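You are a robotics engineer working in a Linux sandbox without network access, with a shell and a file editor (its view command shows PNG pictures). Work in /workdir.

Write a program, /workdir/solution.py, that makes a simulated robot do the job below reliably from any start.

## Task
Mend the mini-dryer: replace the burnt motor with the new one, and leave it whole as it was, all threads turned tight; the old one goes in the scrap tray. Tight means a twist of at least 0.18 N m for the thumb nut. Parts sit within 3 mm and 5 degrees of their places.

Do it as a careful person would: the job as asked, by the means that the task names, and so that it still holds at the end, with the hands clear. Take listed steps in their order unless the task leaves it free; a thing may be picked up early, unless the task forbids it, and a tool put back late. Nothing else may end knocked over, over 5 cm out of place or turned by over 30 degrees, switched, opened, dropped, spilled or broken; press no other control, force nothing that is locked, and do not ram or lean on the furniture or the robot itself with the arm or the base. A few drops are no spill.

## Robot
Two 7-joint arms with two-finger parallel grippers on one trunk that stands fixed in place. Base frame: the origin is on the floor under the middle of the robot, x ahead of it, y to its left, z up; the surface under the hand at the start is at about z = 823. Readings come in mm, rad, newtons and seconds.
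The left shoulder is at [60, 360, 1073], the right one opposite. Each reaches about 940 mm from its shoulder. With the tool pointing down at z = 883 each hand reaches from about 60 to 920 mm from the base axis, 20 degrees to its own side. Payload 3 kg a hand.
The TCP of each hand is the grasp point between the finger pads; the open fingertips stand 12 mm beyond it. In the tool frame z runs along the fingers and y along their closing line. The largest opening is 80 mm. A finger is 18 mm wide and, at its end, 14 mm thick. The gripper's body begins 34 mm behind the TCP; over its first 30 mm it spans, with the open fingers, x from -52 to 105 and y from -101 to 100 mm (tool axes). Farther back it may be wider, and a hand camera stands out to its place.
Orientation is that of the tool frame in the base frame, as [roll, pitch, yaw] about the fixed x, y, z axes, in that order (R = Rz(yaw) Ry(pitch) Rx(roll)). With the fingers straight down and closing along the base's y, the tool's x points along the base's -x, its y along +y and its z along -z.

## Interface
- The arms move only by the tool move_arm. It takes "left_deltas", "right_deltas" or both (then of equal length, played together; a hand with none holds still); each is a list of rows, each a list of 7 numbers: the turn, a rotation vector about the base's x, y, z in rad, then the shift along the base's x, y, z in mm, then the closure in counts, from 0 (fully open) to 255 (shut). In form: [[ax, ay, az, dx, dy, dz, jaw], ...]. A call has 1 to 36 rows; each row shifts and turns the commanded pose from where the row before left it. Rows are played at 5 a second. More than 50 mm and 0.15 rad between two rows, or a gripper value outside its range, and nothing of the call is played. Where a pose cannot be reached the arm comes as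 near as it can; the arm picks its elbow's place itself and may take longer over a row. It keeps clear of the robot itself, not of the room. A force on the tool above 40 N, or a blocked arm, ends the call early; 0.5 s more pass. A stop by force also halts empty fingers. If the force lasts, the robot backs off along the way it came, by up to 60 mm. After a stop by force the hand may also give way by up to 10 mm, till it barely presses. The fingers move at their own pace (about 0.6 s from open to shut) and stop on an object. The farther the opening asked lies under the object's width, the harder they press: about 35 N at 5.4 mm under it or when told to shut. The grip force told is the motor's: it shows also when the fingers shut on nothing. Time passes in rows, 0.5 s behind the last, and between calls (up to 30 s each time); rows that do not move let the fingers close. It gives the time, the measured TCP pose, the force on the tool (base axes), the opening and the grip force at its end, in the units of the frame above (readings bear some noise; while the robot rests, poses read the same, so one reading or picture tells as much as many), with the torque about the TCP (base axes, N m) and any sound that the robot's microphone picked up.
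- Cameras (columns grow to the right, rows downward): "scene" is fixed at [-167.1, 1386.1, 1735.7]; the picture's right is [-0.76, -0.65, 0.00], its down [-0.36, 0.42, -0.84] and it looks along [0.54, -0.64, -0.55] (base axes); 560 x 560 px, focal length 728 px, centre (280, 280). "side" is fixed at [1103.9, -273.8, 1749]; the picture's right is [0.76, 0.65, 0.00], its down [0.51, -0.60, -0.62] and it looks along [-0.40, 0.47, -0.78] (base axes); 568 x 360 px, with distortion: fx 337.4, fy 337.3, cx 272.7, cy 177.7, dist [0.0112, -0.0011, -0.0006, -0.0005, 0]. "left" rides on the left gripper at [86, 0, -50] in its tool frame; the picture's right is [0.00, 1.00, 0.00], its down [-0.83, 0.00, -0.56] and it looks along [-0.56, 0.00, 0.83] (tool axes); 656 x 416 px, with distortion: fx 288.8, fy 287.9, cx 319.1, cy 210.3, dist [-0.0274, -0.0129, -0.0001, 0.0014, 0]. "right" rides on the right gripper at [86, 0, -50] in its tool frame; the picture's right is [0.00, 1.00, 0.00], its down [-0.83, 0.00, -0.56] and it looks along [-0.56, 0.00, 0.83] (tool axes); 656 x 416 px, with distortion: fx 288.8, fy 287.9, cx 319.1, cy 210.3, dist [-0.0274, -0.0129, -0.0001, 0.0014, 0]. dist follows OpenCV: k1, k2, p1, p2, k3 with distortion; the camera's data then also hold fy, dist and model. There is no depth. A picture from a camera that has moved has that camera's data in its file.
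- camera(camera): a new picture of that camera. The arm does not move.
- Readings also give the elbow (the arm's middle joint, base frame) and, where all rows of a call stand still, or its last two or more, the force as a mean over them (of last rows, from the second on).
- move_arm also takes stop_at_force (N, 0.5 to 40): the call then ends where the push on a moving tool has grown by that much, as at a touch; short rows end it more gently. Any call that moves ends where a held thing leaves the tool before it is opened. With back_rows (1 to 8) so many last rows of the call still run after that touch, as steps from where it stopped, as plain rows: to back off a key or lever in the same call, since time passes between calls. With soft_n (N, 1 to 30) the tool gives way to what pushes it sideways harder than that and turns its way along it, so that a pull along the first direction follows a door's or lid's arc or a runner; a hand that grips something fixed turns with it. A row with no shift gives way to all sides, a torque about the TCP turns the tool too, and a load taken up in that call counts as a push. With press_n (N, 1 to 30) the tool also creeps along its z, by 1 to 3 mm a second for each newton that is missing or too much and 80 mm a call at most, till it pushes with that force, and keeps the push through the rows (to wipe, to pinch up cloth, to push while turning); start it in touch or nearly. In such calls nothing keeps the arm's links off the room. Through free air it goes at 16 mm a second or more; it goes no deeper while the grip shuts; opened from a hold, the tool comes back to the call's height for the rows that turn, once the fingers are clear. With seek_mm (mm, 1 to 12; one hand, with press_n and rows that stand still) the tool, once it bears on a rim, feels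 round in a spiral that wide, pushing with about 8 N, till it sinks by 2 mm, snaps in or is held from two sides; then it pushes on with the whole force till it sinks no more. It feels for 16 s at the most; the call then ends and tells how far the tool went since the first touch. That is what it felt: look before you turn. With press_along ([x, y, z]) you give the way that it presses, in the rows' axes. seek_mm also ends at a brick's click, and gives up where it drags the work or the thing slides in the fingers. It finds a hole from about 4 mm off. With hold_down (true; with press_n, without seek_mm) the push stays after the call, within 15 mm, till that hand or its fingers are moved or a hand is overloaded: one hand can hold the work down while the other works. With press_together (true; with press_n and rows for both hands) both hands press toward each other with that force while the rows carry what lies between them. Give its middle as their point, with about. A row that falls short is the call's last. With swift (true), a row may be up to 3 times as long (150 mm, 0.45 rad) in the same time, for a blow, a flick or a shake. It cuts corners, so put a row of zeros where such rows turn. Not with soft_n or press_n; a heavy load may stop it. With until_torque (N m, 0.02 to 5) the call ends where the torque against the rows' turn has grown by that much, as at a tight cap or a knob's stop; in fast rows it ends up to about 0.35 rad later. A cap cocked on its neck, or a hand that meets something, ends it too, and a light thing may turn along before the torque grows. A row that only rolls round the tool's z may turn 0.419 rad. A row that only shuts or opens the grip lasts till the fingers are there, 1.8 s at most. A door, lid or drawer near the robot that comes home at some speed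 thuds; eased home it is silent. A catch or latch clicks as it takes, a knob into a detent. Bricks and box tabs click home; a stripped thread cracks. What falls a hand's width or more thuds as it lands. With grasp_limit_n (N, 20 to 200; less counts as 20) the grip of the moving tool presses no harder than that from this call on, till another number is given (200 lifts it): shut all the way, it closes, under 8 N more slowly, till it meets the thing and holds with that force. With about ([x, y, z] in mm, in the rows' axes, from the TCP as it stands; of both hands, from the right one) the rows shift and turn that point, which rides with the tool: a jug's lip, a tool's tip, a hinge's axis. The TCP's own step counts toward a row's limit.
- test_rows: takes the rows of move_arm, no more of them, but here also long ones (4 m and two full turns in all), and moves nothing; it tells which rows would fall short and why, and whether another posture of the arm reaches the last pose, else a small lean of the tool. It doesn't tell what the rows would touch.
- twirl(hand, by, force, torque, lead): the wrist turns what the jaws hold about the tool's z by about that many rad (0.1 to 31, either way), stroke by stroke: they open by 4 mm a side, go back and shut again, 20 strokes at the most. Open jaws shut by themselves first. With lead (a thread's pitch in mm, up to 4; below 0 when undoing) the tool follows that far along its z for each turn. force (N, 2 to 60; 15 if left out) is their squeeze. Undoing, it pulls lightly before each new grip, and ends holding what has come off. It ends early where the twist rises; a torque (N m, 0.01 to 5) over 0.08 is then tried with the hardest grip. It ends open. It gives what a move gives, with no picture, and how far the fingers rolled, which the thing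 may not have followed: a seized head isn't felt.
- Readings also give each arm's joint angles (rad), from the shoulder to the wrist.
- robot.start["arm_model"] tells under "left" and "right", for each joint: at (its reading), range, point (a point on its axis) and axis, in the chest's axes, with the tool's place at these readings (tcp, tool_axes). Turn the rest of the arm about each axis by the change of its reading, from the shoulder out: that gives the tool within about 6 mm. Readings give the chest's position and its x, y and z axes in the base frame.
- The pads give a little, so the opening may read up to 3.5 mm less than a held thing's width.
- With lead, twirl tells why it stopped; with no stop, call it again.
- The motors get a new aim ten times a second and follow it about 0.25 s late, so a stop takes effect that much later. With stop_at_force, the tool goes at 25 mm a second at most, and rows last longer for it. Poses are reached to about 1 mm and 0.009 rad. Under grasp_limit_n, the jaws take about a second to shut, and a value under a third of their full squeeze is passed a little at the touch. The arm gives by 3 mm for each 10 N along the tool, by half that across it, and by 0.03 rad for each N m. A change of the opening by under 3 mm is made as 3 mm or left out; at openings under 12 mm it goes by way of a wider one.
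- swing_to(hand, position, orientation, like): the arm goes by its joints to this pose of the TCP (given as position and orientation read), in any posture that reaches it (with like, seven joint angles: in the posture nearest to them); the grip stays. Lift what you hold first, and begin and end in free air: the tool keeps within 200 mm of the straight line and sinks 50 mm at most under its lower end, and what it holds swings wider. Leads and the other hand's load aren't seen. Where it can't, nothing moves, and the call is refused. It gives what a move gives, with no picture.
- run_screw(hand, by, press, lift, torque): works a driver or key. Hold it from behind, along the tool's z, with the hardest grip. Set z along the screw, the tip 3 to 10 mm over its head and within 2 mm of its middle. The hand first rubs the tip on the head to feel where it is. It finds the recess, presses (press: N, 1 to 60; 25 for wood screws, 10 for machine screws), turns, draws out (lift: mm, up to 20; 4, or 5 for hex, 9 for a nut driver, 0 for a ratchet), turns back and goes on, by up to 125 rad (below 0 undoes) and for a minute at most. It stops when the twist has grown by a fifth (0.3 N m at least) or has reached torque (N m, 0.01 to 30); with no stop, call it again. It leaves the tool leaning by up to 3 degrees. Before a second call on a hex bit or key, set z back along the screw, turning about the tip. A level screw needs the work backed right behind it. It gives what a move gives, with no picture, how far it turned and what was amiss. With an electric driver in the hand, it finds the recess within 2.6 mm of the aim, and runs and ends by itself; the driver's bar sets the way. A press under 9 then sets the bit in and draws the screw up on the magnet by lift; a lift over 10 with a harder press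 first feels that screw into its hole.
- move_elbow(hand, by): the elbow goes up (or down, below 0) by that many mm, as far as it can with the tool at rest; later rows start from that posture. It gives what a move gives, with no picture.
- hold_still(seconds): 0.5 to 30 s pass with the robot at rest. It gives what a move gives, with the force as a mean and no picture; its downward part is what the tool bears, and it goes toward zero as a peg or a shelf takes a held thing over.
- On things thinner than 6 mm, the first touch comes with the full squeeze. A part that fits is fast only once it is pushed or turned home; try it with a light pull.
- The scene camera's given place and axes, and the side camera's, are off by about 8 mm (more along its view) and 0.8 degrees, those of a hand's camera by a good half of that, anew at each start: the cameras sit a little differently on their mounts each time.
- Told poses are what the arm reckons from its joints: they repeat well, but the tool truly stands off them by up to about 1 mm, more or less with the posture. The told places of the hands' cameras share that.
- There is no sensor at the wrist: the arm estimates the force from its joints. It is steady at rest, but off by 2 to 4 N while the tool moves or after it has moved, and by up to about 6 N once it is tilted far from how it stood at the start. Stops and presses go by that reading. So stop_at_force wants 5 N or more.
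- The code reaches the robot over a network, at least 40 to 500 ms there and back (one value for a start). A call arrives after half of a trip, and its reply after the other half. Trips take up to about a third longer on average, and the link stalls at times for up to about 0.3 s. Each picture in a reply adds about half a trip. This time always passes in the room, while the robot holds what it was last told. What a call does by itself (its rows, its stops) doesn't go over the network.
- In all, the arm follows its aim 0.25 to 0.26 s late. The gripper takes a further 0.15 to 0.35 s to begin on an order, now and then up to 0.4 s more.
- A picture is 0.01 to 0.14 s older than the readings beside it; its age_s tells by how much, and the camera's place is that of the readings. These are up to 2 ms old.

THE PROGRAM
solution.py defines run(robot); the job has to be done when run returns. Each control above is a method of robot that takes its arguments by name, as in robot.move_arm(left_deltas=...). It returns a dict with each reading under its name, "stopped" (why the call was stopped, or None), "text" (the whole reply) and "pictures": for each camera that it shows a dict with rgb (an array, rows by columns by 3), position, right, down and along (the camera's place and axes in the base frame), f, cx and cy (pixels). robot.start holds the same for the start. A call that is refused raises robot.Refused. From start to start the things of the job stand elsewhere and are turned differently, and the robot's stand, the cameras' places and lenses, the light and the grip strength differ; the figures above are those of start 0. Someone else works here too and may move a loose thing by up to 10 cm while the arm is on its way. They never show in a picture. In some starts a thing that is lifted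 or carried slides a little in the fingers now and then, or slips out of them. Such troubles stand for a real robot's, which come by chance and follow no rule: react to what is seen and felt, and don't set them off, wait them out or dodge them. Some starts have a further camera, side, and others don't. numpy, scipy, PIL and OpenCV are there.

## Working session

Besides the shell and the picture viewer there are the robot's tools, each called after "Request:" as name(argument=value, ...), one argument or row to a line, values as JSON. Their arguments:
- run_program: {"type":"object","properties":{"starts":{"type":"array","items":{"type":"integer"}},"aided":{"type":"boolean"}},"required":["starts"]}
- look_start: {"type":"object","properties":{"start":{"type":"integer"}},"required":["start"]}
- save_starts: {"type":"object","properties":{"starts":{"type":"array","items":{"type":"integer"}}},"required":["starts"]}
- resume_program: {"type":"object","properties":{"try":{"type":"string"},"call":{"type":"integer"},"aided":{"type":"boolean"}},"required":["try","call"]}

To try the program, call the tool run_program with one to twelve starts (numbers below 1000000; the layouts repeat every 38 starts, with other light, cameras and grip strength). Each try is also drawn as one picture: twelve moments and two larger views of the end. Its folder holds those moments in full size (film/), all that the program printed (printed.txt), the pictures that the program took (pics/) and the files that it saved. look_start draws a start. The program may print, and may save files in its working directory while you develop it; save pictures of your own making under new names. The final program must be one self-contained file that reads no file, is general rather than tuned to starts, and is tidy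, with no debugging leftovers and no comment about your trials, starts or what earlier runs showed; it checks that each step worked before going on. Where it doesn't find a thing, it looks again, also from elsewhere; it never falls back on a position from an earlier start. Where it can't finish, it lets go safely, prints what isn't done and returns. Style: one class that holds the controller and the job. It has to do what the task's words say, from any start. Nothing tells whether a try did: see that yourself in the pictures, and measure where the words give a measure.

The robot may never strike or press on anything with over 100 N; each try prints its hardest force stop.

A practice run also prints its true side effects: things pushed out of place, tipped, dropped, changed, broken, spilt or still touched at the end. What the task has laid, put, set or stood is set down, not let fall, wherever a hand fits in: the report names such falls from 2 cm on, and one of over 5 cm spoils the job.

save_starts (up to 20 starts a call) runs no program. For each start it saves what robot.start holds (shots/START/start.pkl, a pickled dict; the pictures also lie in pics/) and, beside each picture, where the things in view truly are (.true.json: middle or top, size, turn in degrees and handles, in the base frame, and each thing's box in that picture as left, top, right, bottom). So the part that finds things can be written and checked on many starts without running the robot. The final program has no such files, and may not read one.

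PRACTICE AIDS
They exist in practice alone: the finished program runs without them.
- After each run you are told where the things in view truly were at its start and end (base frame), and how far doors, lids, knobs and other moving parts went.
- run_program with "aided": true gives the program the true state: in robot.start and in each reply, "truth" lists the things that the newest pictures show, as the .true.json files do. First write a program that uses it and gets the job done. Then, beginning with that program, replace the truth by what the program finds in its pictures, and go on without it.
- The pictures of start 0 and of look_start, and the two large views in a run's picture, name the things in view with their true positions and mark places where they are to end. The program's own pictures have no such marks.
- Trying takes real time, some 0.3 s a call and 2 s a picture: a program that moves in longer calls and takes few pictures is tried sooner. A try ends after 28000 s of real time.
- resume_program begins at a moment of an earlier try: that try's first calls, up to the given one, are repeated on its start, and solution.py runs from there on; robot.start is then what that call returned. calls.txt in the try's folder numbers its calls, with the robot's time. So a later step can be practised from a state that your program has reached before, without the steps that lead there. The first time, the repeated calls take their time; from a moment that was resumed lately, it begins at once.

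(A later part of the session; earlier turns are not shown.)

```bash
cd /workdir && sed -n 520,1000p solution.py
```

```text
        seen = np.any([seen_as(view, colours, bench + level) for view in views], axis=0)
        return ndimage.binary_closing(ndimage.binary_opening(seen), iterations=2)

    x, y = MAP_CELLS[..., 0], MAP_CELLS[..., 1]
    wood = cleared(["wood"], 0)
    labels, _ = ndimage.label(ndimage.binary_opening(wood, iterations=3))
    top = (labels > 0) & (np.bincount(labels.ravel())[labels] * MAP_STEP ** 2 > 20000)
    top &= np.any([seen_as(view, ["wood"], bench) & (x < view.pose[0, 3] + 15) for view in views], axis=0)
    columns = top.any(axis=0) & (np.abs(y[0]) < 600)
    if columns.sum() < 50:
        return None
    slope, front = stats.siegelslopes(x[top.argmax(axis=0), 0][columns], y[0, columns])
    depth = x - front - slope * y
    clear = [cleared(["wood", "red"] if level > TRAY_RIM else ["wood"], level) for level in MAP_LEVELS[:-1]]
    heights = MAP_LEVELS[np.argmax(clear + [np.ones_like(wood)], axis=0)] * (depth > 12)
    return ndimage.maximum_filter(heights, 3), depth


def disc(centre, radius):
    return norm(MAP_CELLS[..., :2] - centre[:2], axis=-1) < radius


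def relief_of(part, pose, bench):
    """The map of how high a part at this pose stands over the bench."""
    relief = np.zeros(MAP_CELLS.shape[:2])
    for x, y, radius, top in part.solid:
        relief[disc(transformed(pose, [x, y, 0]), radius)] = round(pose[2, 3] + top - bench)
    return relief


def margin_map(free):
    """For each cell, how far it lies inside the free area; negative outside."""
    return (ndimage.distance_transform_edt(free) - ndimage.distance_transform_edt(~free)) * MAP_STEP


def cell_of(points):
    index = np.round((np.asarray(points)[..., :2] - MAP_CELLS[0, 0, :2]) / MAP_STEP).astype(int)
    index = np.clip(index, 0, np.array(MAP_CELLS.shape[:2]) - 1)
    return index[..., 0], index[..., 1]


# ------------------------------------------------------------------------------------------------- arms

LEFT, RIGHT = "left", "right"
SIDE, OTHER = {LEFT: 1, RIGHT: -1}, {LEFT: RIGHT, RIGHT: LEFT}
ARM_LENGTH, ARM_RESERVE, WRIST_OFFSET, HAND_LENGTH = 719.0, 14.0, 88.0, 207.0
ROLL_MIDDLE, ROLL_LIMIT = -45 * DEG, 145 * DEG
BENCH_ABOUT = 823.0
SURVEY_HEIGHT, TRAVEL_HEIGHT, OVER_DRYER, LOOK_DISTANCE, HEADROOM = 340.0, 290.0, 148.0, 85.0, 14.0
ALL_YAWS = np.arange(0, 360, 15) * DEG
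REACHING_LEANS, ALL_LEANS = np.arange(-32, 17, 8) * DEG, np.arange(-56, 49, 8) * DEG
ASKEW = 7 * DEG
AMPLE, HOPELESS = 8.0, -20.0  # the ratings over which a grip is good enough, and under which it is not tried
TIGHT, STROKE = 0.18, 0.42  # the twist of a tight nut in N m, and the turn of one tightening stroke
THREAD_ANGLE = 2 * np.pi * (NUT_ON_THREAD - PLATE_TOP) / THREAD_PITCH
# Sideways offsets, in the tool's axes, at which a part is tried in its seat.
FEELING = [radius * heading(2 * np.pi * i / count)
           for radius, count in ((0, 2), (0.8, 2), (1.0, 5), (1.8, 6)) for i in range(count)]
# In the tool's axes: the gripper body's underside, the box on one side of it, the camera on the other, the wrist.
HAND_OUTLINE = np.array([(x, y, -34) for x in (-21, 21) for y in np.linspace(-101, 101, 11)]
                        + [(x, y, -110) for x in (-25, 25) for y in (-101, 101)]
                        + [(x, y, z) for x, z in ((-54, -44), (50, -56), (75, -56), (92, -47), (110, -70))
                           for y in (-20, 20)]
                        + [58 * heading(yaw) + UP * z for yaw in ALL_YAWS[::3] for z in (-140, -210, -280)])

# How a hand gets at a part, and a pose in which a part can be put down. A rating is about the clearance left.
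Grip = namedtuple("Grip", "rating hand yaw lean")
Spot = namedtuple("Spot", "rating pose")
# The way a part is held: twist is the tool's yaw less the part's.
Hold = namedtuple("Hold", "hand lean twist", defaults=(LEFT, 0.0, 90 * DEG))


def best(choices):
    return max(choices, key=lambda choice: choice[0])


def shoulder(hand):
    return np.array([60.0, 360.0 * SIDE[hand], 1073.0])


def bearing(hand, places):
    arm = places - shoulder(hand)
    return np.arctan2(arm[..., 1], arm[..., 0])


def overreach(hand, places, fingers=-UP):
    """By how much the arm is too short to put the TCP at these places with the fingers pointing this way."""
    arm = places - HAND_LENGTH * fingers - shoulder(hand)
    return np.hypot(arm @ fingers, norm(np.cross(arm, fingers), axis=-1) - WRIST_OFFSET) - ARM_LENGTH + ARM_RESERVE


def within_reach(hand, pose):
    """The pose, drawn in toward the shoulder as far as the arm needs."""
    while (excess := overreach(hand, place_of(pose), pose[:3, 2])) > 4:
        pose = shifted(pose, (3 - excess) * heading(bearing(hand, place_of(pose))))
    return pose


def swivel(hand, places, yaw):
    """How far from the middle of its range the last joint stands when the upright tool has this yaw there."""
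    return wrapped(yaw - bearing(hand, places) - SIDE[hand] * ROLL_MIDDLE)


def wrist_angles(hand, places, axes):
    """The swivel of a tool with these axes, elbow up, and the sine of the fingers' angle under the forearm."""
    arm = places - HAND_LENGTH * axes[:, 2] - shoulder(hand)
    outward = arm * LEVEL / norm(arm * LEVEL, axis=-1, keepdims=True)
    distance = norm(arm - WRIST_OFFSET * outward, axis=-1, keepdims=True)
    dip = np.arccos(np.minimum(distance / ARM_LENGTH, 1)) - np.arcsin(arm[..., 2:] / distance) + 9 * DEG
    to_elbow = (UP * np.sin(dip) - outward * np.cos(dip)) @ axes
    return (wrapped(np.arctan2(to_elbow[..., 1], to_elbow[..., 0]) - SIDE[hand] * ROLL_MIDDLE),
            -(outward * np.sin(dip) + UP * np.cos(dip)) @ axes[:, 2])


def forearm_outline(hand, places, fingers):
    """For each TCP place, points under the head of the forearm, which stands out toward the other arm."""
    wrist = places - HAND_LENGTH * fingers
    aside = np.cross(wrist - shoulder(hand), fingers)
    aside /= norm(aside, axis=-1, keepdims=True)
    head = wrist + WRIST_OFFSET * np.cross(aside, fingers)
    return np.stack([head + back * np.cross(UP, aside) + SIDE[hand] * out * aside - 60 * UP
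                     for back in (-50, 0, 50, 110) for out in (-135, -90, -45, 0, 55)], axis=1)


def fingertips(opening):
    return np.array([(x, side * (opening / 2 + y), 12) for x in (-10, 10) for y in (3, 15) for side in (-1, 1)])


def grasp_point(part, pose, lean=0.0):
    """Where the TCP goes to grip a part at this pose, the fingertips clear of what the part lies on."""
    point = transformed(pose, UP * part.grip)
    point[2] = max(point[2], underside(part, place_of(pose), pose[:3, 2]) + 15) + 5 * abs(lean)
    return point


def jaw_counts(opening):
    return round(255 * (1 - opening / 80))


class Setback(Exception):
    """A step did not work as it should."""


class DryerRepair:
    """Drives the robot through the repair."""

    def __init__(self, robot):
        self.robot, self.state = robot, robot.start
        self.wood = {hand: wood_tone(robot.start["pictures"][hand]["rgb"]) for hand in SIDE}
        self.mount = {hand: np.zeros(6) for hand in SIDE}
        self.jaw = {hand: 0 for hand in SIDE}
        self.bench = BENCH_ABOUT
        self.housing = self.home = self.tray = None
        self.scenery = self.depth = None                # maps of the bench without the dryer and its parts
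        self.relief = self.levels = self.room = None    # maps of all that is in the way of the part being handled
        self.loose = {}    # part's name: its pose, while it is not in its place in the dryer
        self.spots = {}    # part's name: the pose in which it is laid aside
        self.held = {}     # hand: the part in it, and that part's pose in the tool's frame
        self.lost = set()  # names of the parts whose pose is in doubt

    # -------------------------------------------------------------------------------------------- job

    def run(self):
        steps = [("find the dryer", self.find_dryer), ("find the new motor and the scrap tray", self.survey),
                 ("bring the dryer within reach", self.bring_dryer_near), ("find room for the parts", self.lay_out)]
        steps += [(f"take off the {part.name}", partial(self.take_off, part)) for part in (*NUTS, GRILLE, FILTER)]
        steps += [("put the burnt motor in the scrap tray", self.scrap_motor)]
        steps += [(f"fit the {part.name}", partial(self.put_on, part)) for part in (NEW_MOTOR, FILTER, GRILLE, *NUTS)]
        steps += [(f"tighten the {nut.name}", partial(self.tighten, nut)) for nut in NUTS]
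        steps += [("check the dryer", self.check_dryer), ("put the dryer back", self.put_dryer_back)]
        for index, (_, step) in enumerate(steps):
            if not self.attempt(step):
                print("Not done:", "; ".join(name for name, _ in steps[index:]))
                self.attempt(self.give_up)
                break
        else:
            print("The dryer is mended and the burnt motor is in the scrap tray.")
        self.attempt(self.clear_hands)

    def attempt(self, step):
        """Does a step, and after a setback clears the hands and begins it again. Tells whether it worked."""
        for count in range(7):
            try:
                if count:
                    self.clear_hands()
                step()
                return True
            except (Setback, self.robot.Refused) as setback:
                print(f"Setback: {setback}.")
        return False

    def clear_hands(self):
        for hand in SIDE:
            self.retire(hand)

    def retire(self, hand):
        if hand in self.held:
            self.lay_aside(hand)
        self.travel(hand, tool_pose([630, 520 * SIDE[hand], BENCH_ABOUT + SURVEY_HEIGHT + 20], 0))

    def give_up(self):
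        """Puts what a hand still holds down where it was taken from."""
        for hand, (part, _) in list(self.held.items()):
            self.set_down(hand, at_height(self.loose[part.name], self.bench), np.inf)

    def take_off(self, part):
        if part.name in self.lost or self.on_dryer(self.where(part)):
            self.pick_up(part)
            self.lay_aside(LEFT)

    def scrap_motor(self):
        self.locate_tray()
        if OLD_MOTOR.name in self.lost:
            self.search(OLD_MOTOR)
        if not self.is_scrapped():
            self.stand_up(OLD_MOTOR)
            if self.scrapping()[0] < AMPLE:
                self.plan_hand_over()
                self.pick_up(OLD_MOTOR)
                self.lay_aside(LEFT)
            _, hold, spot = self.scrapping()
            self.pick_up(OLD_MOTOR, hold)
            if not self.set_down(hold.hand, spot):
                raise Setback("the burnt motor could not be set down in the scrap tray")
            if self.recognise([self.locate_tray()], OLD_MOTOR, self.where(OLD_MOTOR), 15)[0] is None:
                self.search(OLD_MOTOR)
        if not self.is_scrapped():
            raise Setback("the burnt motor is not in the scrap tray")

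    def put_on(self, part):
        if part in NUTS or HOUSING.name in self.lost:
            self.locate_dryer()
        self.pick_up(part)
        self.insert(part)
        if part in NUTS:
            self.run_down(part)
        self.let_go(LEFT, part)
        del self.loose[part.name]
        self.lost.discard(part.name)

    def check_dryer(self):
        self.locate_dryer()
        for part in (*NUTS, GRILLE):
            seat = self.seat(part)
            pose, _ = self.find(LEFT, part)
            if norm(place_of(pose) - place_of(seat)) > 3 or tilt_of(pose) > 3 * DEG:
                raise Setback(f"the {part.name} is not in its place")

    # -------------------------------------------------------------------------------------- the dryer

    def seat(self, part):
        """A part's pose in the whole dryer."""
        side = 1 - 2 * NUTS.index(part) if part in NUTS else 0
        return self.housing @ upright([side * STUD_OFFSET, 0, part.levels[0]])

    def on_dryer(self, pose):
        return norm((place_of(pose) - place_of(self.housing)) * LEVEL) < 85 and pose[2, 3] > self.bench + 30

    def find_dryer(self):
        """Finds the grille, and on its dots the bench's height and how the two cameras sit."""
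        grille, views = self.calibrate(LEFT, self.first_sight())
        if grille is None:
            raise Setback("the grille's dots were not seen from enough sides")
        self.bench = grille[2, 3] - GRILLE_SEAT
        self.housing = self.home = nozzle_first(views, at_height(grille, self.bench))
        self.calibrate(RIGHT, grille)

    def first_sight(self):
        for overview in self.overviews(LEFT):
            for place in purple_things(overview, self.bench):
                for turn in (-90 * DEG, 90 * DEG):
                    view = self.look_from(LEFT, tool_pose(place + UP * TRAVEL_HEIGHT, bearing(LEFT, place) + turn))
                    for guess in nut_pairs(view, self.bench):
                        grille = find_grille(view, guess, 15, np.arange(0.88, 1.13, 0.03))
                        if grille is not None:
                            return upright(place_of(grille), yaw_of(grille))
        raise Setback("the dryer was not seen")

    def calibrate(self, hand, grille):
        """Finds how a camera sits. Gives the grille's exact pose (None if too few views show it) and the views."""
        plate = place_of(grille) + UP * DOT_HEIGHT
        ahead = bearing(hand, plate)
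        poses = [tool_pose(plate + UP * 100 + side * heading(ahead + 90 * DEG) - 20 * heading(ahead), ahead)
                 for side in (80, -80)]
        poses += [tool_pose(plate + UP * 80, ahead + SIDE[hand] * turn * DEG) for turn in (90, 0, -90, -180)]
        poses += [tool_pose(plate, ahead - SIDE[hand] * 90 * DEG, lean * DEG) @ upright(-90 * UP) for lean in (25, -20)]
        self.mount[hand] = np.zeros(6)
        views = [self.look_from(hand, pose) for pose in poses]
        scales = np.arange(0.91, 1.1, 0.03)
        sightings = [(view, dots) for view in views if (dots := match_dots(view, grille, 21, scales))]
        if len(sightings) < 5:
            return None, views
        self.mount[hand], grille = fit_mount(sightings, grille)
        return grille, views

    def locate_dryer(self):
        self.find(LEFT, HOUSING if GRILLE.name in self.loose else GRILLE, REACHING_LEANS, ALL_YAWS)
        self.lost.discard(HOUSING.name)

    def dryer_overreach(self, shifts):
        """By how much the left arm would be too short to lift the parts off the dryer, were it shifted."""
        tops = [at_height(self.seat(part), self.bench + OVER_DRYER + part.grip) for part in (OLD_MOTOR, *NUTS)]
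        return np.max([overreach(LEFT, place_of(top) + shifts) for top in tops], axis=0)

    def bring_dryer_near(self):
        if self.dryer_overreach(0) > -2:
            centre = place_of(self.housing)
            shifts = square_grid(160, MAP_STEP).reshape(-1, 3)
            shifts = shifts[self.dryer_overreach(shifts) < -12]
            cells, room = MAP_CELLS[relief_of(HOUSING, self.housing, self.bench) > 0], margin_map(self.scenery == 0)
            inset = self.depth[cell_of(centre + shifts)] - radius_of(HOUSING)
            gaps = [room[cell_of(cells + share * shifts[:, None])].min(axis=1) for share in (0.5, 1)]
            slack = np.min([inset, *gaps], axis=0)
            if not np.any(slack > HOPELESS):
                raise Setback("there is no room for the dryer within reach")
            merit = 2 * np.minimum(slack, 10) + 0.3 * np.minimum(inset, 45) - 0.3 * norm(shifts, axis=1)
            self.move_dryer(shifted(self.housing, shifts[merit.argmax()]))
        if self.dryer_offset(self.home) > 6:
            self.survey()

    def put_dryer_back(self):
        if self.dryer_offset(self.home) > 25:
            self.move_dryer(self.home)

    def dryer_offset(self, pose):
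        """How far the dryer stands from a pose, at the stud that is farther off."""
        studs = [[side * STUD_OFFSET, 0, 0] for side in (-1, 1)]
        return norm(transformed(self.housing, studs) - transformed(pose, studs), axis=1).max()

    def move_dryer(self, goal):
        """Lifts the whole dryer just off the bench by the grille's knob, and stands it at a pose."""
        self.reach_for(GRILLE, *self.find(LEFT, GRILLE, REACHING_LEANS[REACHING_LEANS <= 0], ALL_YAWS))
        self.grasp(LEFT, GRILLE)
        start = self.tool(LEFT)
        if not self.nudge(LEFT, 19 * UP, step=3):
            self.follow(LEFT, [goal @ inv(self.housing) @ self.tool(LEFT)], stop_at_force=12)
        self.follow(LEFT, [at_height(self.tool(LEFT), start[2, 3])], step=3, stop_at_force=28)
        self.housing = shifted(self.housing, (place_of(self.tool(LEFT)) - place_of(start)) * LEVEL)
        self.let_go(LEFT, GRILLE)
        self.locate_dryer()
        if norm(place_of(self.housing) - place_of(goal)) > 9:
            raise Setback("the dryer did not come all the way")

    # ------------------------------------------------------------------------------ the bench and tray

    def overviews(self, hand):
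        """Views straight down on all that the arm reaches, from a near and a far row of places."""
        for radius, turn, angles in ((620, 0, (-24, -4, 16)), (780, -175, (14, -5, -24))):
            for angle in SIDE[hand] * np.array(angles) * DEG:
                pose = tool_pose(shoulder(hand) + radius * heading(angle), angle + SIDE[hand] * turn * DEG, -20 * DEG)
                yield self.look_from(hand, at_height(pose, self.bench + SURVEY_HEIGHT))

    def survey(self):
        """Maps the bench, and finds the scrap tray and the new motor on it."""
        views = [*self.overviews(RIGHT), *self.overviews(LEFT)]
        maps = map_bench(views, self.bench)
        trays = [tray for view in views if (tray := find_tray(view, self.bench)) is not None]
        middles = [unproject(view, [view.lens[:2, 2] * [1, 0.7]], self.bench + BOARD_TOP)[0] for view in views]
        motor, score = surest(find_round([view], NEW_MOTOR, upright(middle), 200)
                              for view, middle in zip(views, middles))
        for thing, seen in (("bench's top", maps), ("scrap tray", trays), (NEW_MOTOR.name, score > SEEN)):
            if not seen:
                raise Setback(f"the {thing} was not seen")
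        usual = np.median([place_of(tray) for tray in trays], axis=0)
        self.loose[NEW_MOTOR.name] = motor
        self.lost.add(NEW_MOTOR.name)
        self.scenery, self.depth = maps
        self.note_tray(min(trays, key=lambda tray: norm(place_of(tray) - usual)))
        centre, dryer = place_of(self.housing), relief_of(HOUSING, self.housing, self.bench) > 0
        self.scenery[disc(centre, 130) & (self.scenery > 95)] = 95
        self.scenery[disc(centre, 88) | ndimage.binary_dilation(dryer, iterations=4)] = 0
        self.scenery[disc(place_of(motor), 90) & (self.scenery < 20) | disc(place_of(motor), 55)] = 20

    def locate_tray(self):
        """Looks at the scrap tray again. Gives the view."""
        place = place_of(self.tray)
        hand = min(SIDE, key=lambda hand: overreach(hand, place))
        for yaw in bearing(hand, place) + np.array([0, 50, -50, 95, -95]) * DEG:
            view = self.look_from(hand, tool_pose(place - 40 * heading(yaw) + UP * SURVEY_HEIGHT, yaw, -15 * DEG))
            tray = find_tray(view, self.bench)
            if tray is not None and norm(place_of(tray) - place) < 200:
                self.note_tray(tray)
                return view
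        raise Setback("the scrap tray was not seen")

    def note_tray(self, tray):
        self.tray = tray
        self.scenery[(self.tray_margins() > -8) & (self.scenery < TRAY_RIM)] = TRAY_RIM

    def tray_margins(self):
        return TRAY_SIDE / 2 - np.abs(transformed(inv(self.tray), MAP_CELLS)[..., :2]).max(axis=-1)

    def is_scrapped(self):
        pose = self.where(OLD_MOTOR)
        inside = self.tray_margins()[cell_of(transformed(pose, UP * height_of(OLD_MOTOR) / 2))]
        return inside > 20 and underside(OLD_MOTOR, place_of(pose), pose[:3, 2]) < self.tray[2, 3] + 8

    def tray_spot(self, hold):
        return self.roomiest(OLD_MOTOR, self.tray_margins() - 8, self.tray[2, 3], [hold])

    def scrapping(self):
        """The best way to take the burnt motor to the tray in one go: its rating, the Hold and the pose in the tray."""
        self.map_obstacles(OLD_MOTOR)
        pose, ways = self.where(OLD_MOTOR), []
        for hand, lean in product(SIDE, [0.0] if self.on_dryer(pose) else REACHING_LEANS):
            grip, spot = self.best_grip(hand, OLD_MOTOR, pose, [lean]), self.tray_spot(Hold(hand, lean))
            ways.append((min(grip.rating, spot.rating), Hold(hand, lean), spot.pose))
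        return best(ways)

    def plan_hand_over(self):
        """Chooses the burnt motor's spot so that the right hand can take it from there to the tray."""
        self.map_obstacles(OLD_MOTOR)
        holds = {Hold(RIGHT, lean): self.tray_spot(Hold(RIGHT, lean)).rating for lean in REACHING_LEANS}
        self.plan_spot(OLD_MOTOR, [hold for hold, rating in holds.items() if rating >= min(max(holds.values()), AMPLE)])

    # ------------------------------------------------------------------------------- places and grips

    def map_obstacles(self, part):
        """Maps what is in the way of handling this part: how high it stands, and the room beside it at each level."""
        is_open = part in (FILTER, OLD_MOTOR)
        things = [HOUSING] + [other for other in PARTS if other.name in self.loose or not is_open]
        self.relief = np.max([self.scenery] + [relief_of(thing, self.where(thing), self.bench)
                                               for thing in things if thing.name != part.name], axis=0)
        self.levels = np.unique(self.relief)
        self.room = np.array([-margin_map(ndimage.binary_fill_holes(self.relief > level)) for level in self.levels])

    def room_at(self, points):
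        """How far these points are, sideways, from things that reach up to them."""
        level = np.searchsorted(self.levels, points[..., 2] - self.bench - 2, "right") - 1
        return self.room[(level.clip(0), *cell_of(points))]

    def rate(self, hand, part, places, yaw, lean):
        """For each TCP place, the arm's clearance, less for things under the fingers and for straining the joints."""
        pose = tool_pose(np.zeros(3), yaw, lean)
        tips = places[:, None] + transformed(pose, fingertips(part.opening))
        body = places[:, None] + transformed(pose, HAND_OUTLINE)
        body = np.concatenate([body, forearm_outline(hand, places, pose[:3, 2])], axis=1)
        clearance = np.minimum(self.room_at(body), 5 * (body[..., 2] - self.bench - 3)).min(axis=1).clip(max=25)
        snags = (self.relief[cell_of(tips)] > (tips[..., 2] - self.bench).clip(0)).sum(axis=1).clip(max=4)
        foot = places[:, 2:] - part.grip - self.bench
        lifted = places + UP * np.where(foot > 30, OVER_DRYER - foot, 25)
        roll, bend = wrist_angles(hand, places, pose[:3, :3])
        cramped = (np.maximum(abs(roll), abs(swivel(hand, places, yaw))) > ROLL_LIMIT) | (bend < 0.15)
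        strain = 5 * overreach(hand, lifted, pose[:3, 2]).clip(0) + 1e4 * cramped + 12 * abs(lean)
        return clearance - 8 * snags - strain - np.cos(yaw - bearing(hand, places))

    def roomiest(self, part, floor, z, holds):
        """The best Spot on a floor (a margin map at the level z) at which a part can be held in all these ways."""
        places = MAP_CELLS[::2, ::2][floor[::2, ::2] >= min(radius_of(part) - 10, floor.max() - 8)] + UP * z
        beyond = np.max([overreach(hold.hand, places) for hold in holds], axis=0)
        nearest = np.argsort(beyond)[:2500]
        places, beyond = places[nearest], beyond[nearest]
        yaws = ALL_YAWS[:len(ALL_YAWS) // 2 if part is GRILLE else 1]
        ratings = np.min([[floor[cell_of(places + x * heading(yaw))] - radius for yaw in yaws]
                          for x, _, radius, _ in part.solid], axis=0)
        for hand, lean, twist in set(holds):
            points = places + grasp_point(part, np.eye(4), lean)
            table = [self.rate(hand, part, points, yaw + twist, lean) for yaw in ALL_YAWS]
            ratings = np.minimum(ratings, np.reshape(table, (-1, *ratings.shape)).max(axis=0))
        safety = (0.08 * self.room_at(places + UP * 75).clip(max=140) + 0.1 * (-beyond).clip(0, 50)
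                  + 0.15 * (self.depth[cell_of(places)] - radius_of(part)).clip(max=80))
        merit = ratings + 3 * ratings.clip(max=AMPLE) + safety - 0.02 * norm(places - place_of(self.housing), axis=1)
        turn, index = np.unravel_index(merit.argmax(), merit.shape)
        return Spot(ratings[turn, index], upright(places[index], yaws[turn]))

    def bench_spot(self, part, hold):
        """The best Spot on bench that no other thing lies on or is meant to, for this Hold and the usual one."""
        taken = self.relief + sum(relief_of(other, self.spots[other.name], self.bench) for other in PARTS
                                  if other.name in self.spots and other.name != part.name)
        return self.roomiest(part, margin_map((taken == 0) & (self.depth > 8)), self.bench, [hold, Hold()])

    def plan_spot(self, part, holds=(Hold(),)):
        """Chooses where a part is laid aside, to suit any one of these Holds."""
        self.map_obstacles(part)
        spot = best(self.bench_spot(part, hold) for hold in holds)
        if spot.rating < 0 and self.spots:
            self.spots = {}
            spot = best(self.bench_spot(part, hold) for hold in holds)
        if spot.rating < HOPELESS / 2:
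            raise Setback(f"there is no place to put the {part.name}")
        self.spots[part.name] = spot.pose
```

```bash
cd /workdir && sed -n 1000,1471p solution.py
```

```text
        self.spots[part.name] = spot.pose

    def lay_out(self):
        hands_over = self.scrapping()[0] < AMPLE
        for part in (GRILLE, FILTER, *NUTS):
            if hands_over and OLD_MOTOR.name not in self.spots:
                self.plan_hand_over()
            self.plan_spot(part)

    def grips(self, hand, part, pose, leans, yaws):
        return [Grip(self.rate(hand, part, grasp_point(part, pose, lean)[None], yaw, lean)[0], hand, yaw, lean)
                for yaw, lean in product(yaws, leans)]

    def best_grip(self, hand, part, pose, leans, yaws=None):
        return best(self.grips(hand, part, pose, leans, self.grip_yaws(part, pose) if yaws is None else yaws))

    def grip_yaws(self, part, pose):
        """The yaws at which a part may be held.

        The grille has its ears along the closing line, if possible so that the wrist can seat it the way round it was.
        In the dryer the hand keeps between the studs.
        """
        if part is GRILLE:
            twists = np.array([-90, 90]) * DEG
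            fit = np.all([abs(swivel(LEFT, place_of(end), yaw_of(end) + twists)) < ROLL_LIMIT
                          for end in (pose, self.housing)], axis=0)
            return yaw_of(pose) + (twists[fit] if fit.any() else twists)
        if self.on_dryer(pose) and part not in NUTS:
            return yaw_of(self.housing) + np.array([45, 135, 225, 315]) * DEG
        return ALL_YAWS

    def setting_grip(self, hand, pose):
        """The Grip with which the held part is best brought to a pose, turning it no more than is needed."""
        def merit(grip):
            reverses = part is GRILLE and self.on_dryer(pose) and grip.yaw != yaws[0]
            return grip.rating - 1000 * reverses - 4 * abs(swivel(hand, place_of(pose), grip.yaw) - self.swivel(hand))

        part, to_tool = self.held[hand][0], inv(self.held[hand][1])
        yaws = yaw_of(pose) + yaw_of(to_tool) + np.array([0, np.pi]) if part is GRILLE else self.grip_yaws(part, pose)
        return max(self.grips(hand, part, upright(place_of(pose)), [lean_of(to_tool)], yaws), key=merit)

    # ---------------------------------------------------------------------------------------- looking

    def look(self, hand):
        self.call(hand, "hold_still", seconds=0.8)
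        return make_view(self.robot.camera(camera=hand)["pictures"][hand], self.mount[hand], self.wood[hand])

    def look_from(self, hand, pose):
        self.retire(OTHER[hand])
        self.travel(hand, pose)
        return self.look(hand)

    def where(self, part):
        return self.loose.get(part.name, self.seat(part))

    def lookalikes(self, part):
        """The places of the other parts that could be taken for this one."""
        kin = NUTS if part in NUTS else (OLD_MOTOR, NEW_MOTOR) if part.edges is MOTOR_EDGES else ()
        return [place_of(self.where(other)) for other in kin if other.name != part.name]

    def recognise(self, views, part, guess, spread):
        """A part's pose near the guess and how well it fits the views; None, 0 if it is not there."""
        if part is GRILLE:
            poses = [pose for view in views if (pose := find_grille(view, guess, spread)) is not None]
            pose, score = surest((pose, edge_score(views, part, pose[None, :3, 3], pose[:3, 2])[0]) for pose in poses)
        else:
            pose, score = find_round(views, part, guess, spread, self.lookalikes(part))
        if score < (SEEN if tilt_of(guess) < ASKEW else SEEN / 2):
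            return None, 0.0
        return (find_studs(views, pose, min(2 * spread, 90) * DEG)[0] if part is HOUSING else pose), score

    def note(self, part, pose):
        """Keeps where a part was seen; if it is in the dryer, where the dryer then stands."""
        self.lost.discard(part.name)
        if part.name in self.loose:
            self.loose[part.name] = pose
        else:
            shift = (place_of(pose) - place_of(self.seat(part))) * LEVEL
            self.housing = upright(place_of(self.housing) + shift, yaw_of(pose))

    def find(self, hand, part, leans=(0.0,), yaws=None):
        """A part's pose, seen from just over it, and the best Grip on it."""
        self.jaw[hand] = jaw_counts(part.opening)
        for _ in range(3):
            self.map_obstacles(part)
            guess = self.where(part)
            grip = self.best_grip(hand, part, guess, leans, yaws)
            station = grasp_point(part, guess) + UP * (LOOK_DISTANCE if grip.rating > 0 else OVER_DRYER)
            view = self.look_from(hand, tool_pose(station, grip.yaw, grip.lean))
            pose, _ = self.recognise([view], part, guess, 7 if hand == LEFT else 15)
            if pose is None:
                self.search(part)
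            else:
                self.note(part, pose)
            if self.where(part)[:3, 2] @ guess[:3, 2] < np.cos(ASKEW):
                raise Setback(f"the {part.name} lies otherwise than it did")
            if pose is not None:
                return pose, grip
        raise Setback(f"the {part.name} was not seen from close by")

    def search(self, part):
        """Looks for a part from three sides, where it was last and then farther along the bench."""
        last, is_loose = self.where(part), part.name in self.loose
        for aside in (0, 200, -200, 400, -400):
            ground = np.array([last[0, 3], np.clip(last[1, 3] + aside, -500, 650), self.bench])
            hand = LEFT if ground[1] > -80 else RIGHT
            self.set_jaws(hand, 80)
            views = [self.look_from(hand, tool_pose(ground - 50 * heading(yaw) + UP * TRAVEL_HEIGHT, yaw, -15 * DEG))
                     for yaw in bearing(hand, ground) + SIDE[hand] * np.array([85, -25, -135]) * DEG]
            pose, score = surest(self.recognise(views, part, upright(ground + UP * level, yaw_of(last)), 130)
                                 for level in (part.levels if is_loose else part.levels[:1]))
            if is_loose:
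                area = MAP_CELLS[disc(ground, 180) & (self.depth > -20)] + UP * self.bench
                tumbled, fit = find_tumbled(views, part, area, self.lookalikes(part))
                if fit > max(score + 0.04, 0.85 * SEEN):
                    pose = tumbled if tilt_of(tumbled) > ASKEW else upright(place_of(tumbled))
                    if part is GRILLE:
                        pose, _ = self.recognise(views, part, pose @ upright(np.zeros(3), yaw_of(last)), 15)
            if pose is not None:
                self.note(part, pose)
                return
        raise Setback(f"the {part.name} was not seen")

    def find_seat(self, view, part):
        """The pose of the held part's seat, from a view past that part."""
        target = STUD_IN_GRILLE if part in NUTS else HOUSING
        pose, score = find_round([view], target, at_height(self.seat(part), self.bench), 6)
        if part is GRILLE and pose is not None:
            pose, score = find_studs([view], pose, 8 * DEG)
        if score < SEEN / 2:
            self.lost.add(HOUSING.name)
            raise Setback(f"the seat of the {part.name} is not where it was")
        if part not in NUTS:
            self.housing = pose
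        return shifted(pose, UP * part.levels[0])

    def note_slide(self, hand, view):
        """Corrects the held part's pose in the hand if the view shows that it has slid."""
        part, in_hand = self.held[hand]
        tool = self.tool(hand)
        if part is GRILLE:
            pose = find_grille(view, tool @ in_hand, 9, (0.88, 0.92, 0.96, 1.0))
            in_hand = in_hand if pose is None else inv(tool) @ pose
        else:
            seen, score = find_held(view, part, tool, in_hand)
            in_hand = seen if score > SEEN else in_hand
        self.held[hand] = part, in_hand

    # --------------------------------------------------------------------------------------- handling

    def pick_up(self, part, hold=Hold()):
        self.stand_up(part)
        pose, grip = self.find(hold.hand, part, [hold.lean])
        if grip.rating < 0 and part.name in self.loose and self.fetch(part, grip.rating + 5):
            self.stand_up(part)
            pose, grip = self.find(hold.hand, part, [hold.lean])
        self.take(part, pose, grip)

    def stand_up(self, part):
        """Looks for a part whose pose is in doubt, and rights it if it has tipped."""
        for _ in range(4):
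            if part.name in self.lost:
                self.search(part)
            if tilt_of(self.where(part)) < ASKEW:
                return
            if not self.fetch(part, HOPELESS):
                break
        raise Setback(f"the {part.name} could not be stood up")

    def fetch(self, part, least):
        """Brings a part that lies awkwardly to free bench, if a way to do so rates at least so well.

        A tipped part is righted on the way by changing the hand's lean, so far that it settles on its foot.
        """
        pose = self.where(part)
        tipped = tilt_of(pose) > ASKEW
        if part.edges is MOTOR_EDGES and tilt_of(pose) > 50 * DEG:
            part = part._replace(**MOTOR_BODY_GRIP)
        self.map_obstacles(part)
        spot_for = cache(partial(self.bench_spot, part))
        ways = [(max(least, HOPELESS), None, None)]
        for hand in SIDE:
            for grip in self.grips(hand, part, pose, ALL_LEANS, ALL_YAWS):
                for lean in (ALL_LEANS if tipped else [grip.lean]) if grip.rating > least else []:
                    turn = (grip.lean - lean) * heading(grip.yaw + 90 * DEG)
                    miss = tilt_of(shifted(pose, 0, turn))
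                    skew = abs(pose[:3, 2] @ heading(grip.yaw + 90 * DEG))
                    if miss < 27 * DEG:
                        rating = min(grip.rating, spot_for(Hold(hand, lean)).rating)
                        ways.append((rating - 15 * miss - 30 * skew, grip, lean))
        _, grip, lean = best(ways)
        if grip is None:
            return False
        self.spots[part.name] = spot_for(Hold(grip.hand, lean)).pose
        self.take(part, *self.find(grip.hand, part, [grip.lean], [grip.yaw]))
        if tipped:
            righted = upright(np.zeros(3), yaw_of(pose) if part is GRILLE else grip.yaw)
            self.held[grip.hand] = part, inv(tool_pose(grasp_point(part, righted, lean), grip.yaw, lean)) @ righted
        self.lay_aside(grip.hand)
        self.lost.add(part.name)
        return True

    def reach_for(self, part, pose, grip):
        """Puts the open fingers round a part, from just over it."""
        goal = tool_pose(grasp_point(part, pose, grip.lean), grip.yaw, grip.lean)
        if grip.rating < HOPELESS:
            raise Setback(f"the hand cannot get at the {part.name}")
        if self.follow(grip.hand, [shifted(goal, UP * 45), goal], stop_at_force=9):
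            raise Setback(f"the hand met something on its way to the {part.name}")
        self.align(grip.hand, goal, 0.7)

    def grasp(self, hand, part):
        self.set_jaws(hand, 0, part.squeeze)
        if abs(self.state[f"{hand}_finger_gap"] - part.width) > 4:
            self.set_jaws(hand, part.opening)
            raise Setback(f"the fingers missed the {part.name}")

    def take(self, part, pose, grip):
        """Grips a part, a nut on its stud after undoing it, and lifts it off."""
        hand = grip.hand
        self.lost.add(part.name)
        self.reach_for(part, pose, grip)
        tool = self.tool(hand)
        in_hand = inv(tool) @ upright(place_of(pose), yaw_of(pose if part is GRILLE else tool))
        in_hand[1, 3] = 0
        if part in NUTS and any(norm(place_of(pose) - place_of(self.seat(nut))) < 9 for nut in NUTS):
            self.loose[part.name] = pose
            self.undo(part)
        self.grasp(hand, part)
        self.held[hand], self.loose[part.name] = (part, in_hand), pose
        if self.nudge(hand, UP * (30 if self.on_dryer(pose) else HEADROOM), stop_at_force=15):
            self.follow(hand, [at_height(self.tool(hand), tool[2, 3])], stop_at_force=20)
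            self.let_go(hand, part)
            raise Setback(f"the {part.name} did not come free")

    def let_go(self, hand, part):
        self.held.pop(hand, None)
        self.set_jaws(hand, part.opening)
        self.nudge(hand, UP * 40, step=15)

    def holding_at(self, hand, place, yaw):
        """The tool's pose, at this yaw, that stands the held part upright at a place."""
        to_tool = inv(self.held[hand][1])
        return upright(place, yaw - yaw_of(to_tool)) @ to_tool

    def held_pose(self, hand):
        return self.tool(hand) @ self.held[hand][1]

    def set_down(self, hand, spot, tolerance=11):
        """Lowers the held part till it is felt to stand at this pose, and lets go. Tells whether it got there.

        A touch that comes too early is tried again a little harder, since the force readings are noisy.
        """
        part, grip = self.held[hand][0], self.setting_grip(hand, spot)
        goal = self.holding_at(hand, place_of(spot), grip.yaw)
        self.carry(hand, goal)
        for force in (7, 8, 10):
            if not (self.follow(hand, self.descent(hand, shifted(goal, UP * 9)), stop_at_force=force)
                    or self.follow(hand, [shifted(goal, -UP * 12)], step=2, stop_at_force=force)):
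                return False
            if self.held_pose(hand)[2, 3] < spot[2, 3] + 3:
                break
        else:
            self.note_slide(hand, self.look(hand))
        pose = self.held_pose(hand)
        if pose[2, 3] > spot[2, 3] + tolerance:
            return False
        self.note(part, upright([*pose[:2, 3], spot[2, 3]], yaw_of(pose)))
        self.let_go(hand, part)
        return True

    def lay_aside(self, hand):
        part, to_tool = self.held[hand][0], inv(self.held[hand][1])
        if part.name not in self.spots or self.setting_grip(hand, self.spots[part.name]).rating < 0:
            self.plan_spot(part, [Hold(hand, lean_of(to_tool), yaw_of(to_tool))])
        if not self.set_down(hand, self.spots[part.name]):
            blocked = disc(place_of(self.spots.pop(part.name)), 12)
            self.scenery[blocked] = np.maximum(self.scenery[blocked], 1)
            raise Setback(f"the place for the {part.name} is not free")

    def insert(self, part):
        """Lowers the held part into its seat; where it stays up on an edge, looks again and tries a little aside."""
        mouth = {NEW_MOTOR.name: MOTOR_COLLAR, FILTER.name: BOSS_TOP}.get(part.name, STUD_TIP) + 3 - part.levels[0]
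        home = NUT_ON_THREAD - PLATE_TOP if part in NUTS else 0
        for offset in FEELING:
            seat, goal = self.aim_at_seat(part)
            goal = goal @ upright(offset * (1.6 if part in (NEW_MOTOR, FILTER) else 1))
            self.follow(LEFT, self.descent(LEFT, shifted(goal, UP * mouth)), stop_at_force=9)
            self.align(LEFT, at_height(goal, self.tool(LEFT)[2, 3]), 0.4)
            touched = self.follow(LEFT, [shifted(goal, UP * (home - 8))], step=2, stop_at_force=11)
            if touched and self.held_pose(LEFT)[2, 3] < seat[2, 3] + home + 3:
                self.loose[part.name] = shifted(seat, UP * home)
                return
        raise Setback(f"the {part.name} did not go into its seat")

    def aim_at_seat(self, part):
        """Holds a part over its seat, so that the camera sees both. Gives the seat's pose and the tool's for it."""
        guess = self.seat(part)
        yaw = self.setting_grip(LEFT, guess).yaw
        beyond = 0 if part in (NEW_MOTOR, FILTER) else 35 * heading(yaw)
        station = self.holding_at(LEFT, place_of(at_height(guess, self.bench + OVER_DRYER)) + beyond, yaw)
        self.carry(LEFT, station)
        self.follow(LEFT, self.descent(LEFT, station), stop_at_force=9)
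        view = self.look(LEFT)
        self.note_slide(LEFT, view)
        seat = self.find_seat(view, part)
        if part is GRILLE:
            yaw += wrapped(yaw_of(seat) + yaw_of(inv(self.held[LEFT][1])) - yaw, np.pi)
        return seat, self.holding_at(LEFT, place_of(seat), yaw)

    # ------------------------------------------------------------------------------------- thumb nuts

    def twirl(self, by, **options):
        """Turns the nut between the fingers till the twirl stops or has gone that far. Gives why, and how far."""
        rolled, stopped = 0.0, None
        for _ in range(8):
            stopped = self.call(LEFT, "twirl", hand=LEFT, by=float(np.sign(by) * min(abs(by) - rolled, 31)), force=20,
                                lead=float(np.sign(by) * THREAD_PITCH), **options)
            rolled += abs(self.state["fingers rolled"])
            if stopped or rolled > abs(by) - STROKE:
                break
        return stopped or "", rolled

    def undo(self, nut):
        stopped, _ = self.twirl(-THREAD_ANGLE - 15)
        if "come off" not in stopped:
            self.let_go(LEFT, nut)
            raise Setback(f"the {nut.name} did not come off")

    def run_down(self, nut):
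        """Twirls a nut to just short of the end of its thread."""
        del self.held[LEFT]
        _, rolled = self.twirl(THREAD_ANGLE - 2 * STROKE, torque=2 * TIGHT)
        if rolled < THREAD_ANGLE - 4:
            self.let_go(LEFT, nut)
            raise Setback(f"the {nut.name} did not run down its thread")

    def tighten(self, nut):
        """Turns a nut on with the hardest grip, stroke by stroke, till three strokes have met the twist wanted.

        The fingers close across the line of the studs, which keeps the loose dryer from swinging round.
        """
        self.locate_dryer()
        self.reach_for(nut, *self.find(LEFT, nut, yaws=yaw_of(self.housing) + np.array([0, np.pi])))
        middle, twists = self.tool(LEFT), []
        while not (is_tight := sum(twist > TIGHT for twist in twists) >= 3) and len(twists) < 16:
            twists.append(self.stroke(nut, middle))
        self.let_go(LEFT, nut)
        if not is_tight:
            raise Setback(f"the {nut.name} did not come tight")

    def stroke(self, nut, middle):
        """One short turn of a nut, round this pose of the tool. Gives the twist that goes as the fingers let go."""
        self.go(LEFT, [shifted(middle, 0, UP * STROKE / 2)])
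        self.grasp(LEFT, nut)
        self.follow(LEFT, [shifted(middle, 0, -UP * STROKE / 2)])
        loaded = self.state["left_moment"][2]
        self.set_jaws(LEFT, nut.opening)
        return loaded - self.state["left_moment"][2]

    # ----------------------------------------------------------------------------------------- motion

    def tool(self, hand):
        pose = upright(self.state[f"{hand}_position"])
        pose[:3, :3] = Rotation.from_euler("xyz", self.state[f"{hand}_orientation"]).as_matrix()
        return pose

    def swivel(self, hand):
        """The tool's present swivel, taken the same way round as the last joint stands."""
        tool, joint = self.tool(hand), SIDE[hand] * (self.state[f"{hand}_joint angles"][6] - ROLL_MIDDLE)
        return joint + wrapped(swivel(hand, place_of(tool), yaw_of(tool)) - joint)

    def call(self, hand, control, /, **arguments):
        """Works a control and checks that the hand still has its part. Gives why the call stopped, if it did."""
        self.state = getattr(self.robot, control)(**arguments)
        stopped = self.state["stopped"]
        if hand in self.held:
            part = self.held[hand][0]
            if "left the tool" in (stopped or "") or self.state[f"{hand}_finger_gap"] < part.width / 2:
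                self.loose[part.name] = self.held_pose(hand)
                self.lost.add(part.name)
                del self.held[hand]
                raise Setback(f"the {part.name} slipped out of the fingers")
        return stopped

    def follow(self, hand, poses, step=40, **options):
        """Moves the tool straight through these poses. Gives why it stopped early, if it did."""
        rows, last = [], self.tool(hand)
        for pose in poses:
            turn = Rotation.from_matrix(pose[:3, :3] @ last[:3, :3].T).as_rotvec()
            shift = place_of(pose) - place_of(last)
            count = int(np.ceil(max(norm(shift) / step, norm(turn) / 0.145, 1)))
            rows += [np.r_[turn / count, shift / count, self.jaw[hand]].tolist()] * count
            last = pose
        for first in range(0, len(rows), 36):
            stopped = self.call(hand, "move_arm", **{f"{hand}_deltas": rows[first:first + 36]}, **options)
            if stopped:
                return stopped
        return None

    def nudge(self, hand, shift, **options):
        return self.follow(hand, [shifted(self.tool(hand), shift)], **options)

    def go(self, hand, poses, **options):
        """Follows these poses and checks that the tool got to the last."""
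        stopped = self.follow(hand, poses, **options)
        if stopped or poses and norm(place_of(self.tool(hand)) - place_of(poses[-1])) > 15:
            raise Setback(f"the {hand} arm did not get where it was sent ({stopped or 'it fell short'})")

    def descent(self, hand, goal):
        """Poses from the tool's height straight to the goal, or as near that line as the arm reaches."""
        z = self.tool(hand)[2, 3]
        heights = np.linspace(z, goal[2, 3], int(abs(z - goal[2, 3]) / 38) + 2)
        return [within_reach(hand, at_height(goal, height)) for height in heights]

    def travel(self, hand, goal):
        """Takes the empty hand up, across with the elbow up, and down to the goal; among the things, by feel."""
        start = self.tool(hand)
        if np.abs(start - goal)[:3, :3].max() < 0.02 and norm(place_of(start) - place_of(goal)) < 3:
            return
        top = max(goal[2, 3], self.bench + TRAVEL_HEIGHT)
        if start[2, 3] < top - 5:
            self.go(hand, self.descent(hand, at_height(start, top)))
        over = within_reach(hand, at_height(goal, top))
        roll = SIDE[hand] * wrist_angles(hand, place_of(over), over[:3, :3])[0] + ROLL_MIDDLE
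        posture = np.array([-SIDE[hand] * bearing(hand, place_of(over)), 0.5, 0, 1.5, 0, 1.1, roll])
        if self.call(hand, "swing_to", hand=hand, position=place_of(over).tolist(), like=posture.tolist(),
                     orientation=Rotation.from_matrix(over[:3, :3]).as_euler("xyz").tolist()):
            raise Setback(f"the {hand} arm was stopped on its way")
        if goal[2, 3] < top:
            down = self.descent(hand, goal)
            self.go(hand, [pose for pose in down if pose[2, 3] > self.bench + OVER_DRYER + 15])
            self.go(hand, [pose for pose in down if pose[2, 3] <= self.bench + OVER_DRYER + 15], stop_at_force=10)

    def carry(self, hand, goal):
        """Brings the held part over the goal by feel, and no higher than the things on the way need."""
        (part, in_hand), start = self.held[hand], self.tool(hand)
        ends = np.array([[*start[:2, 3], 0, self.swivel(hand), lean_of(start)],
                         [*goal[:2, 3], 0, swivel(hand, place_of(goal), yaw_of(goal)), lean_of(goal)]])
        count = int(max(norm(ends[1, :2] - ends[0, :2]) / 12, norm(ends[1, 3:] - ends[0, 3:]) / 0.1)) + 2
        track = [tool_pose(place, roll - swivel(hand, np.array(place), 0), lean)
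                 for *place, roll, lean in np.linspace(*ends, count)]
        rims = [[x, y, z] + radius * heading(yaw)
                for x, y, radius, top in part.solid for z in (0, top) for yaw in ALL_YAWS]
        load = np.r_[HAND_OUTLINE, fingertips(part.width), transformed(in_hand, rims)]
        swept = np.array([transformed(pose, load) for pose in track])
        skyline = ndimage.maximum_filter(self.relief, 7) + self.bench + HEADROOM
        needs = (skyline[cell_of(swept)] - swept[..., 2]).max(axis=1)
        needs[-1] = max(needs[-1], goal[2, 3])
        needs = ndimage.maximum_filter1d(needs, 3)
        heights = np.minimum(np.maximum.accumulate(needs), np.maximum.accumulate(needs[::-1])[::-1])
        path = [at_height(start, max(heights[0], start[2, 3]))]
        path += [within_reach(hand, at_height(pose, z)) for pose, z in zip(track[1:], heights[1:])]
        self.go(hand, path, stop_at_force=15)

    def align(self, hand, goal, tolerance):
        """Nudges the tool till it rests within the tolerance of the goal, sideways."""
        for _ in range(4):
            self.call(hand, "hold_still", seconds=0.7)
            miss = place_of(goal) - place_of(self.tool(hand))
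            if norm(miss[:2]) < tolerance:
                return
            self.follow(hand, [shifted(goal, -0.3 * miss)])
        self.call(hand, "hold_still", seconds=0.7)

    def set_jaws(self, hand, opening, squeeze=200):
        self.jaw[hand] = jaw_counts(opening)
        self.follow(hand, [self.tool(hand)] * 3, grasp_limit_n=squeeze)


def run(robot):
    DryerRepair(robot).run()
```

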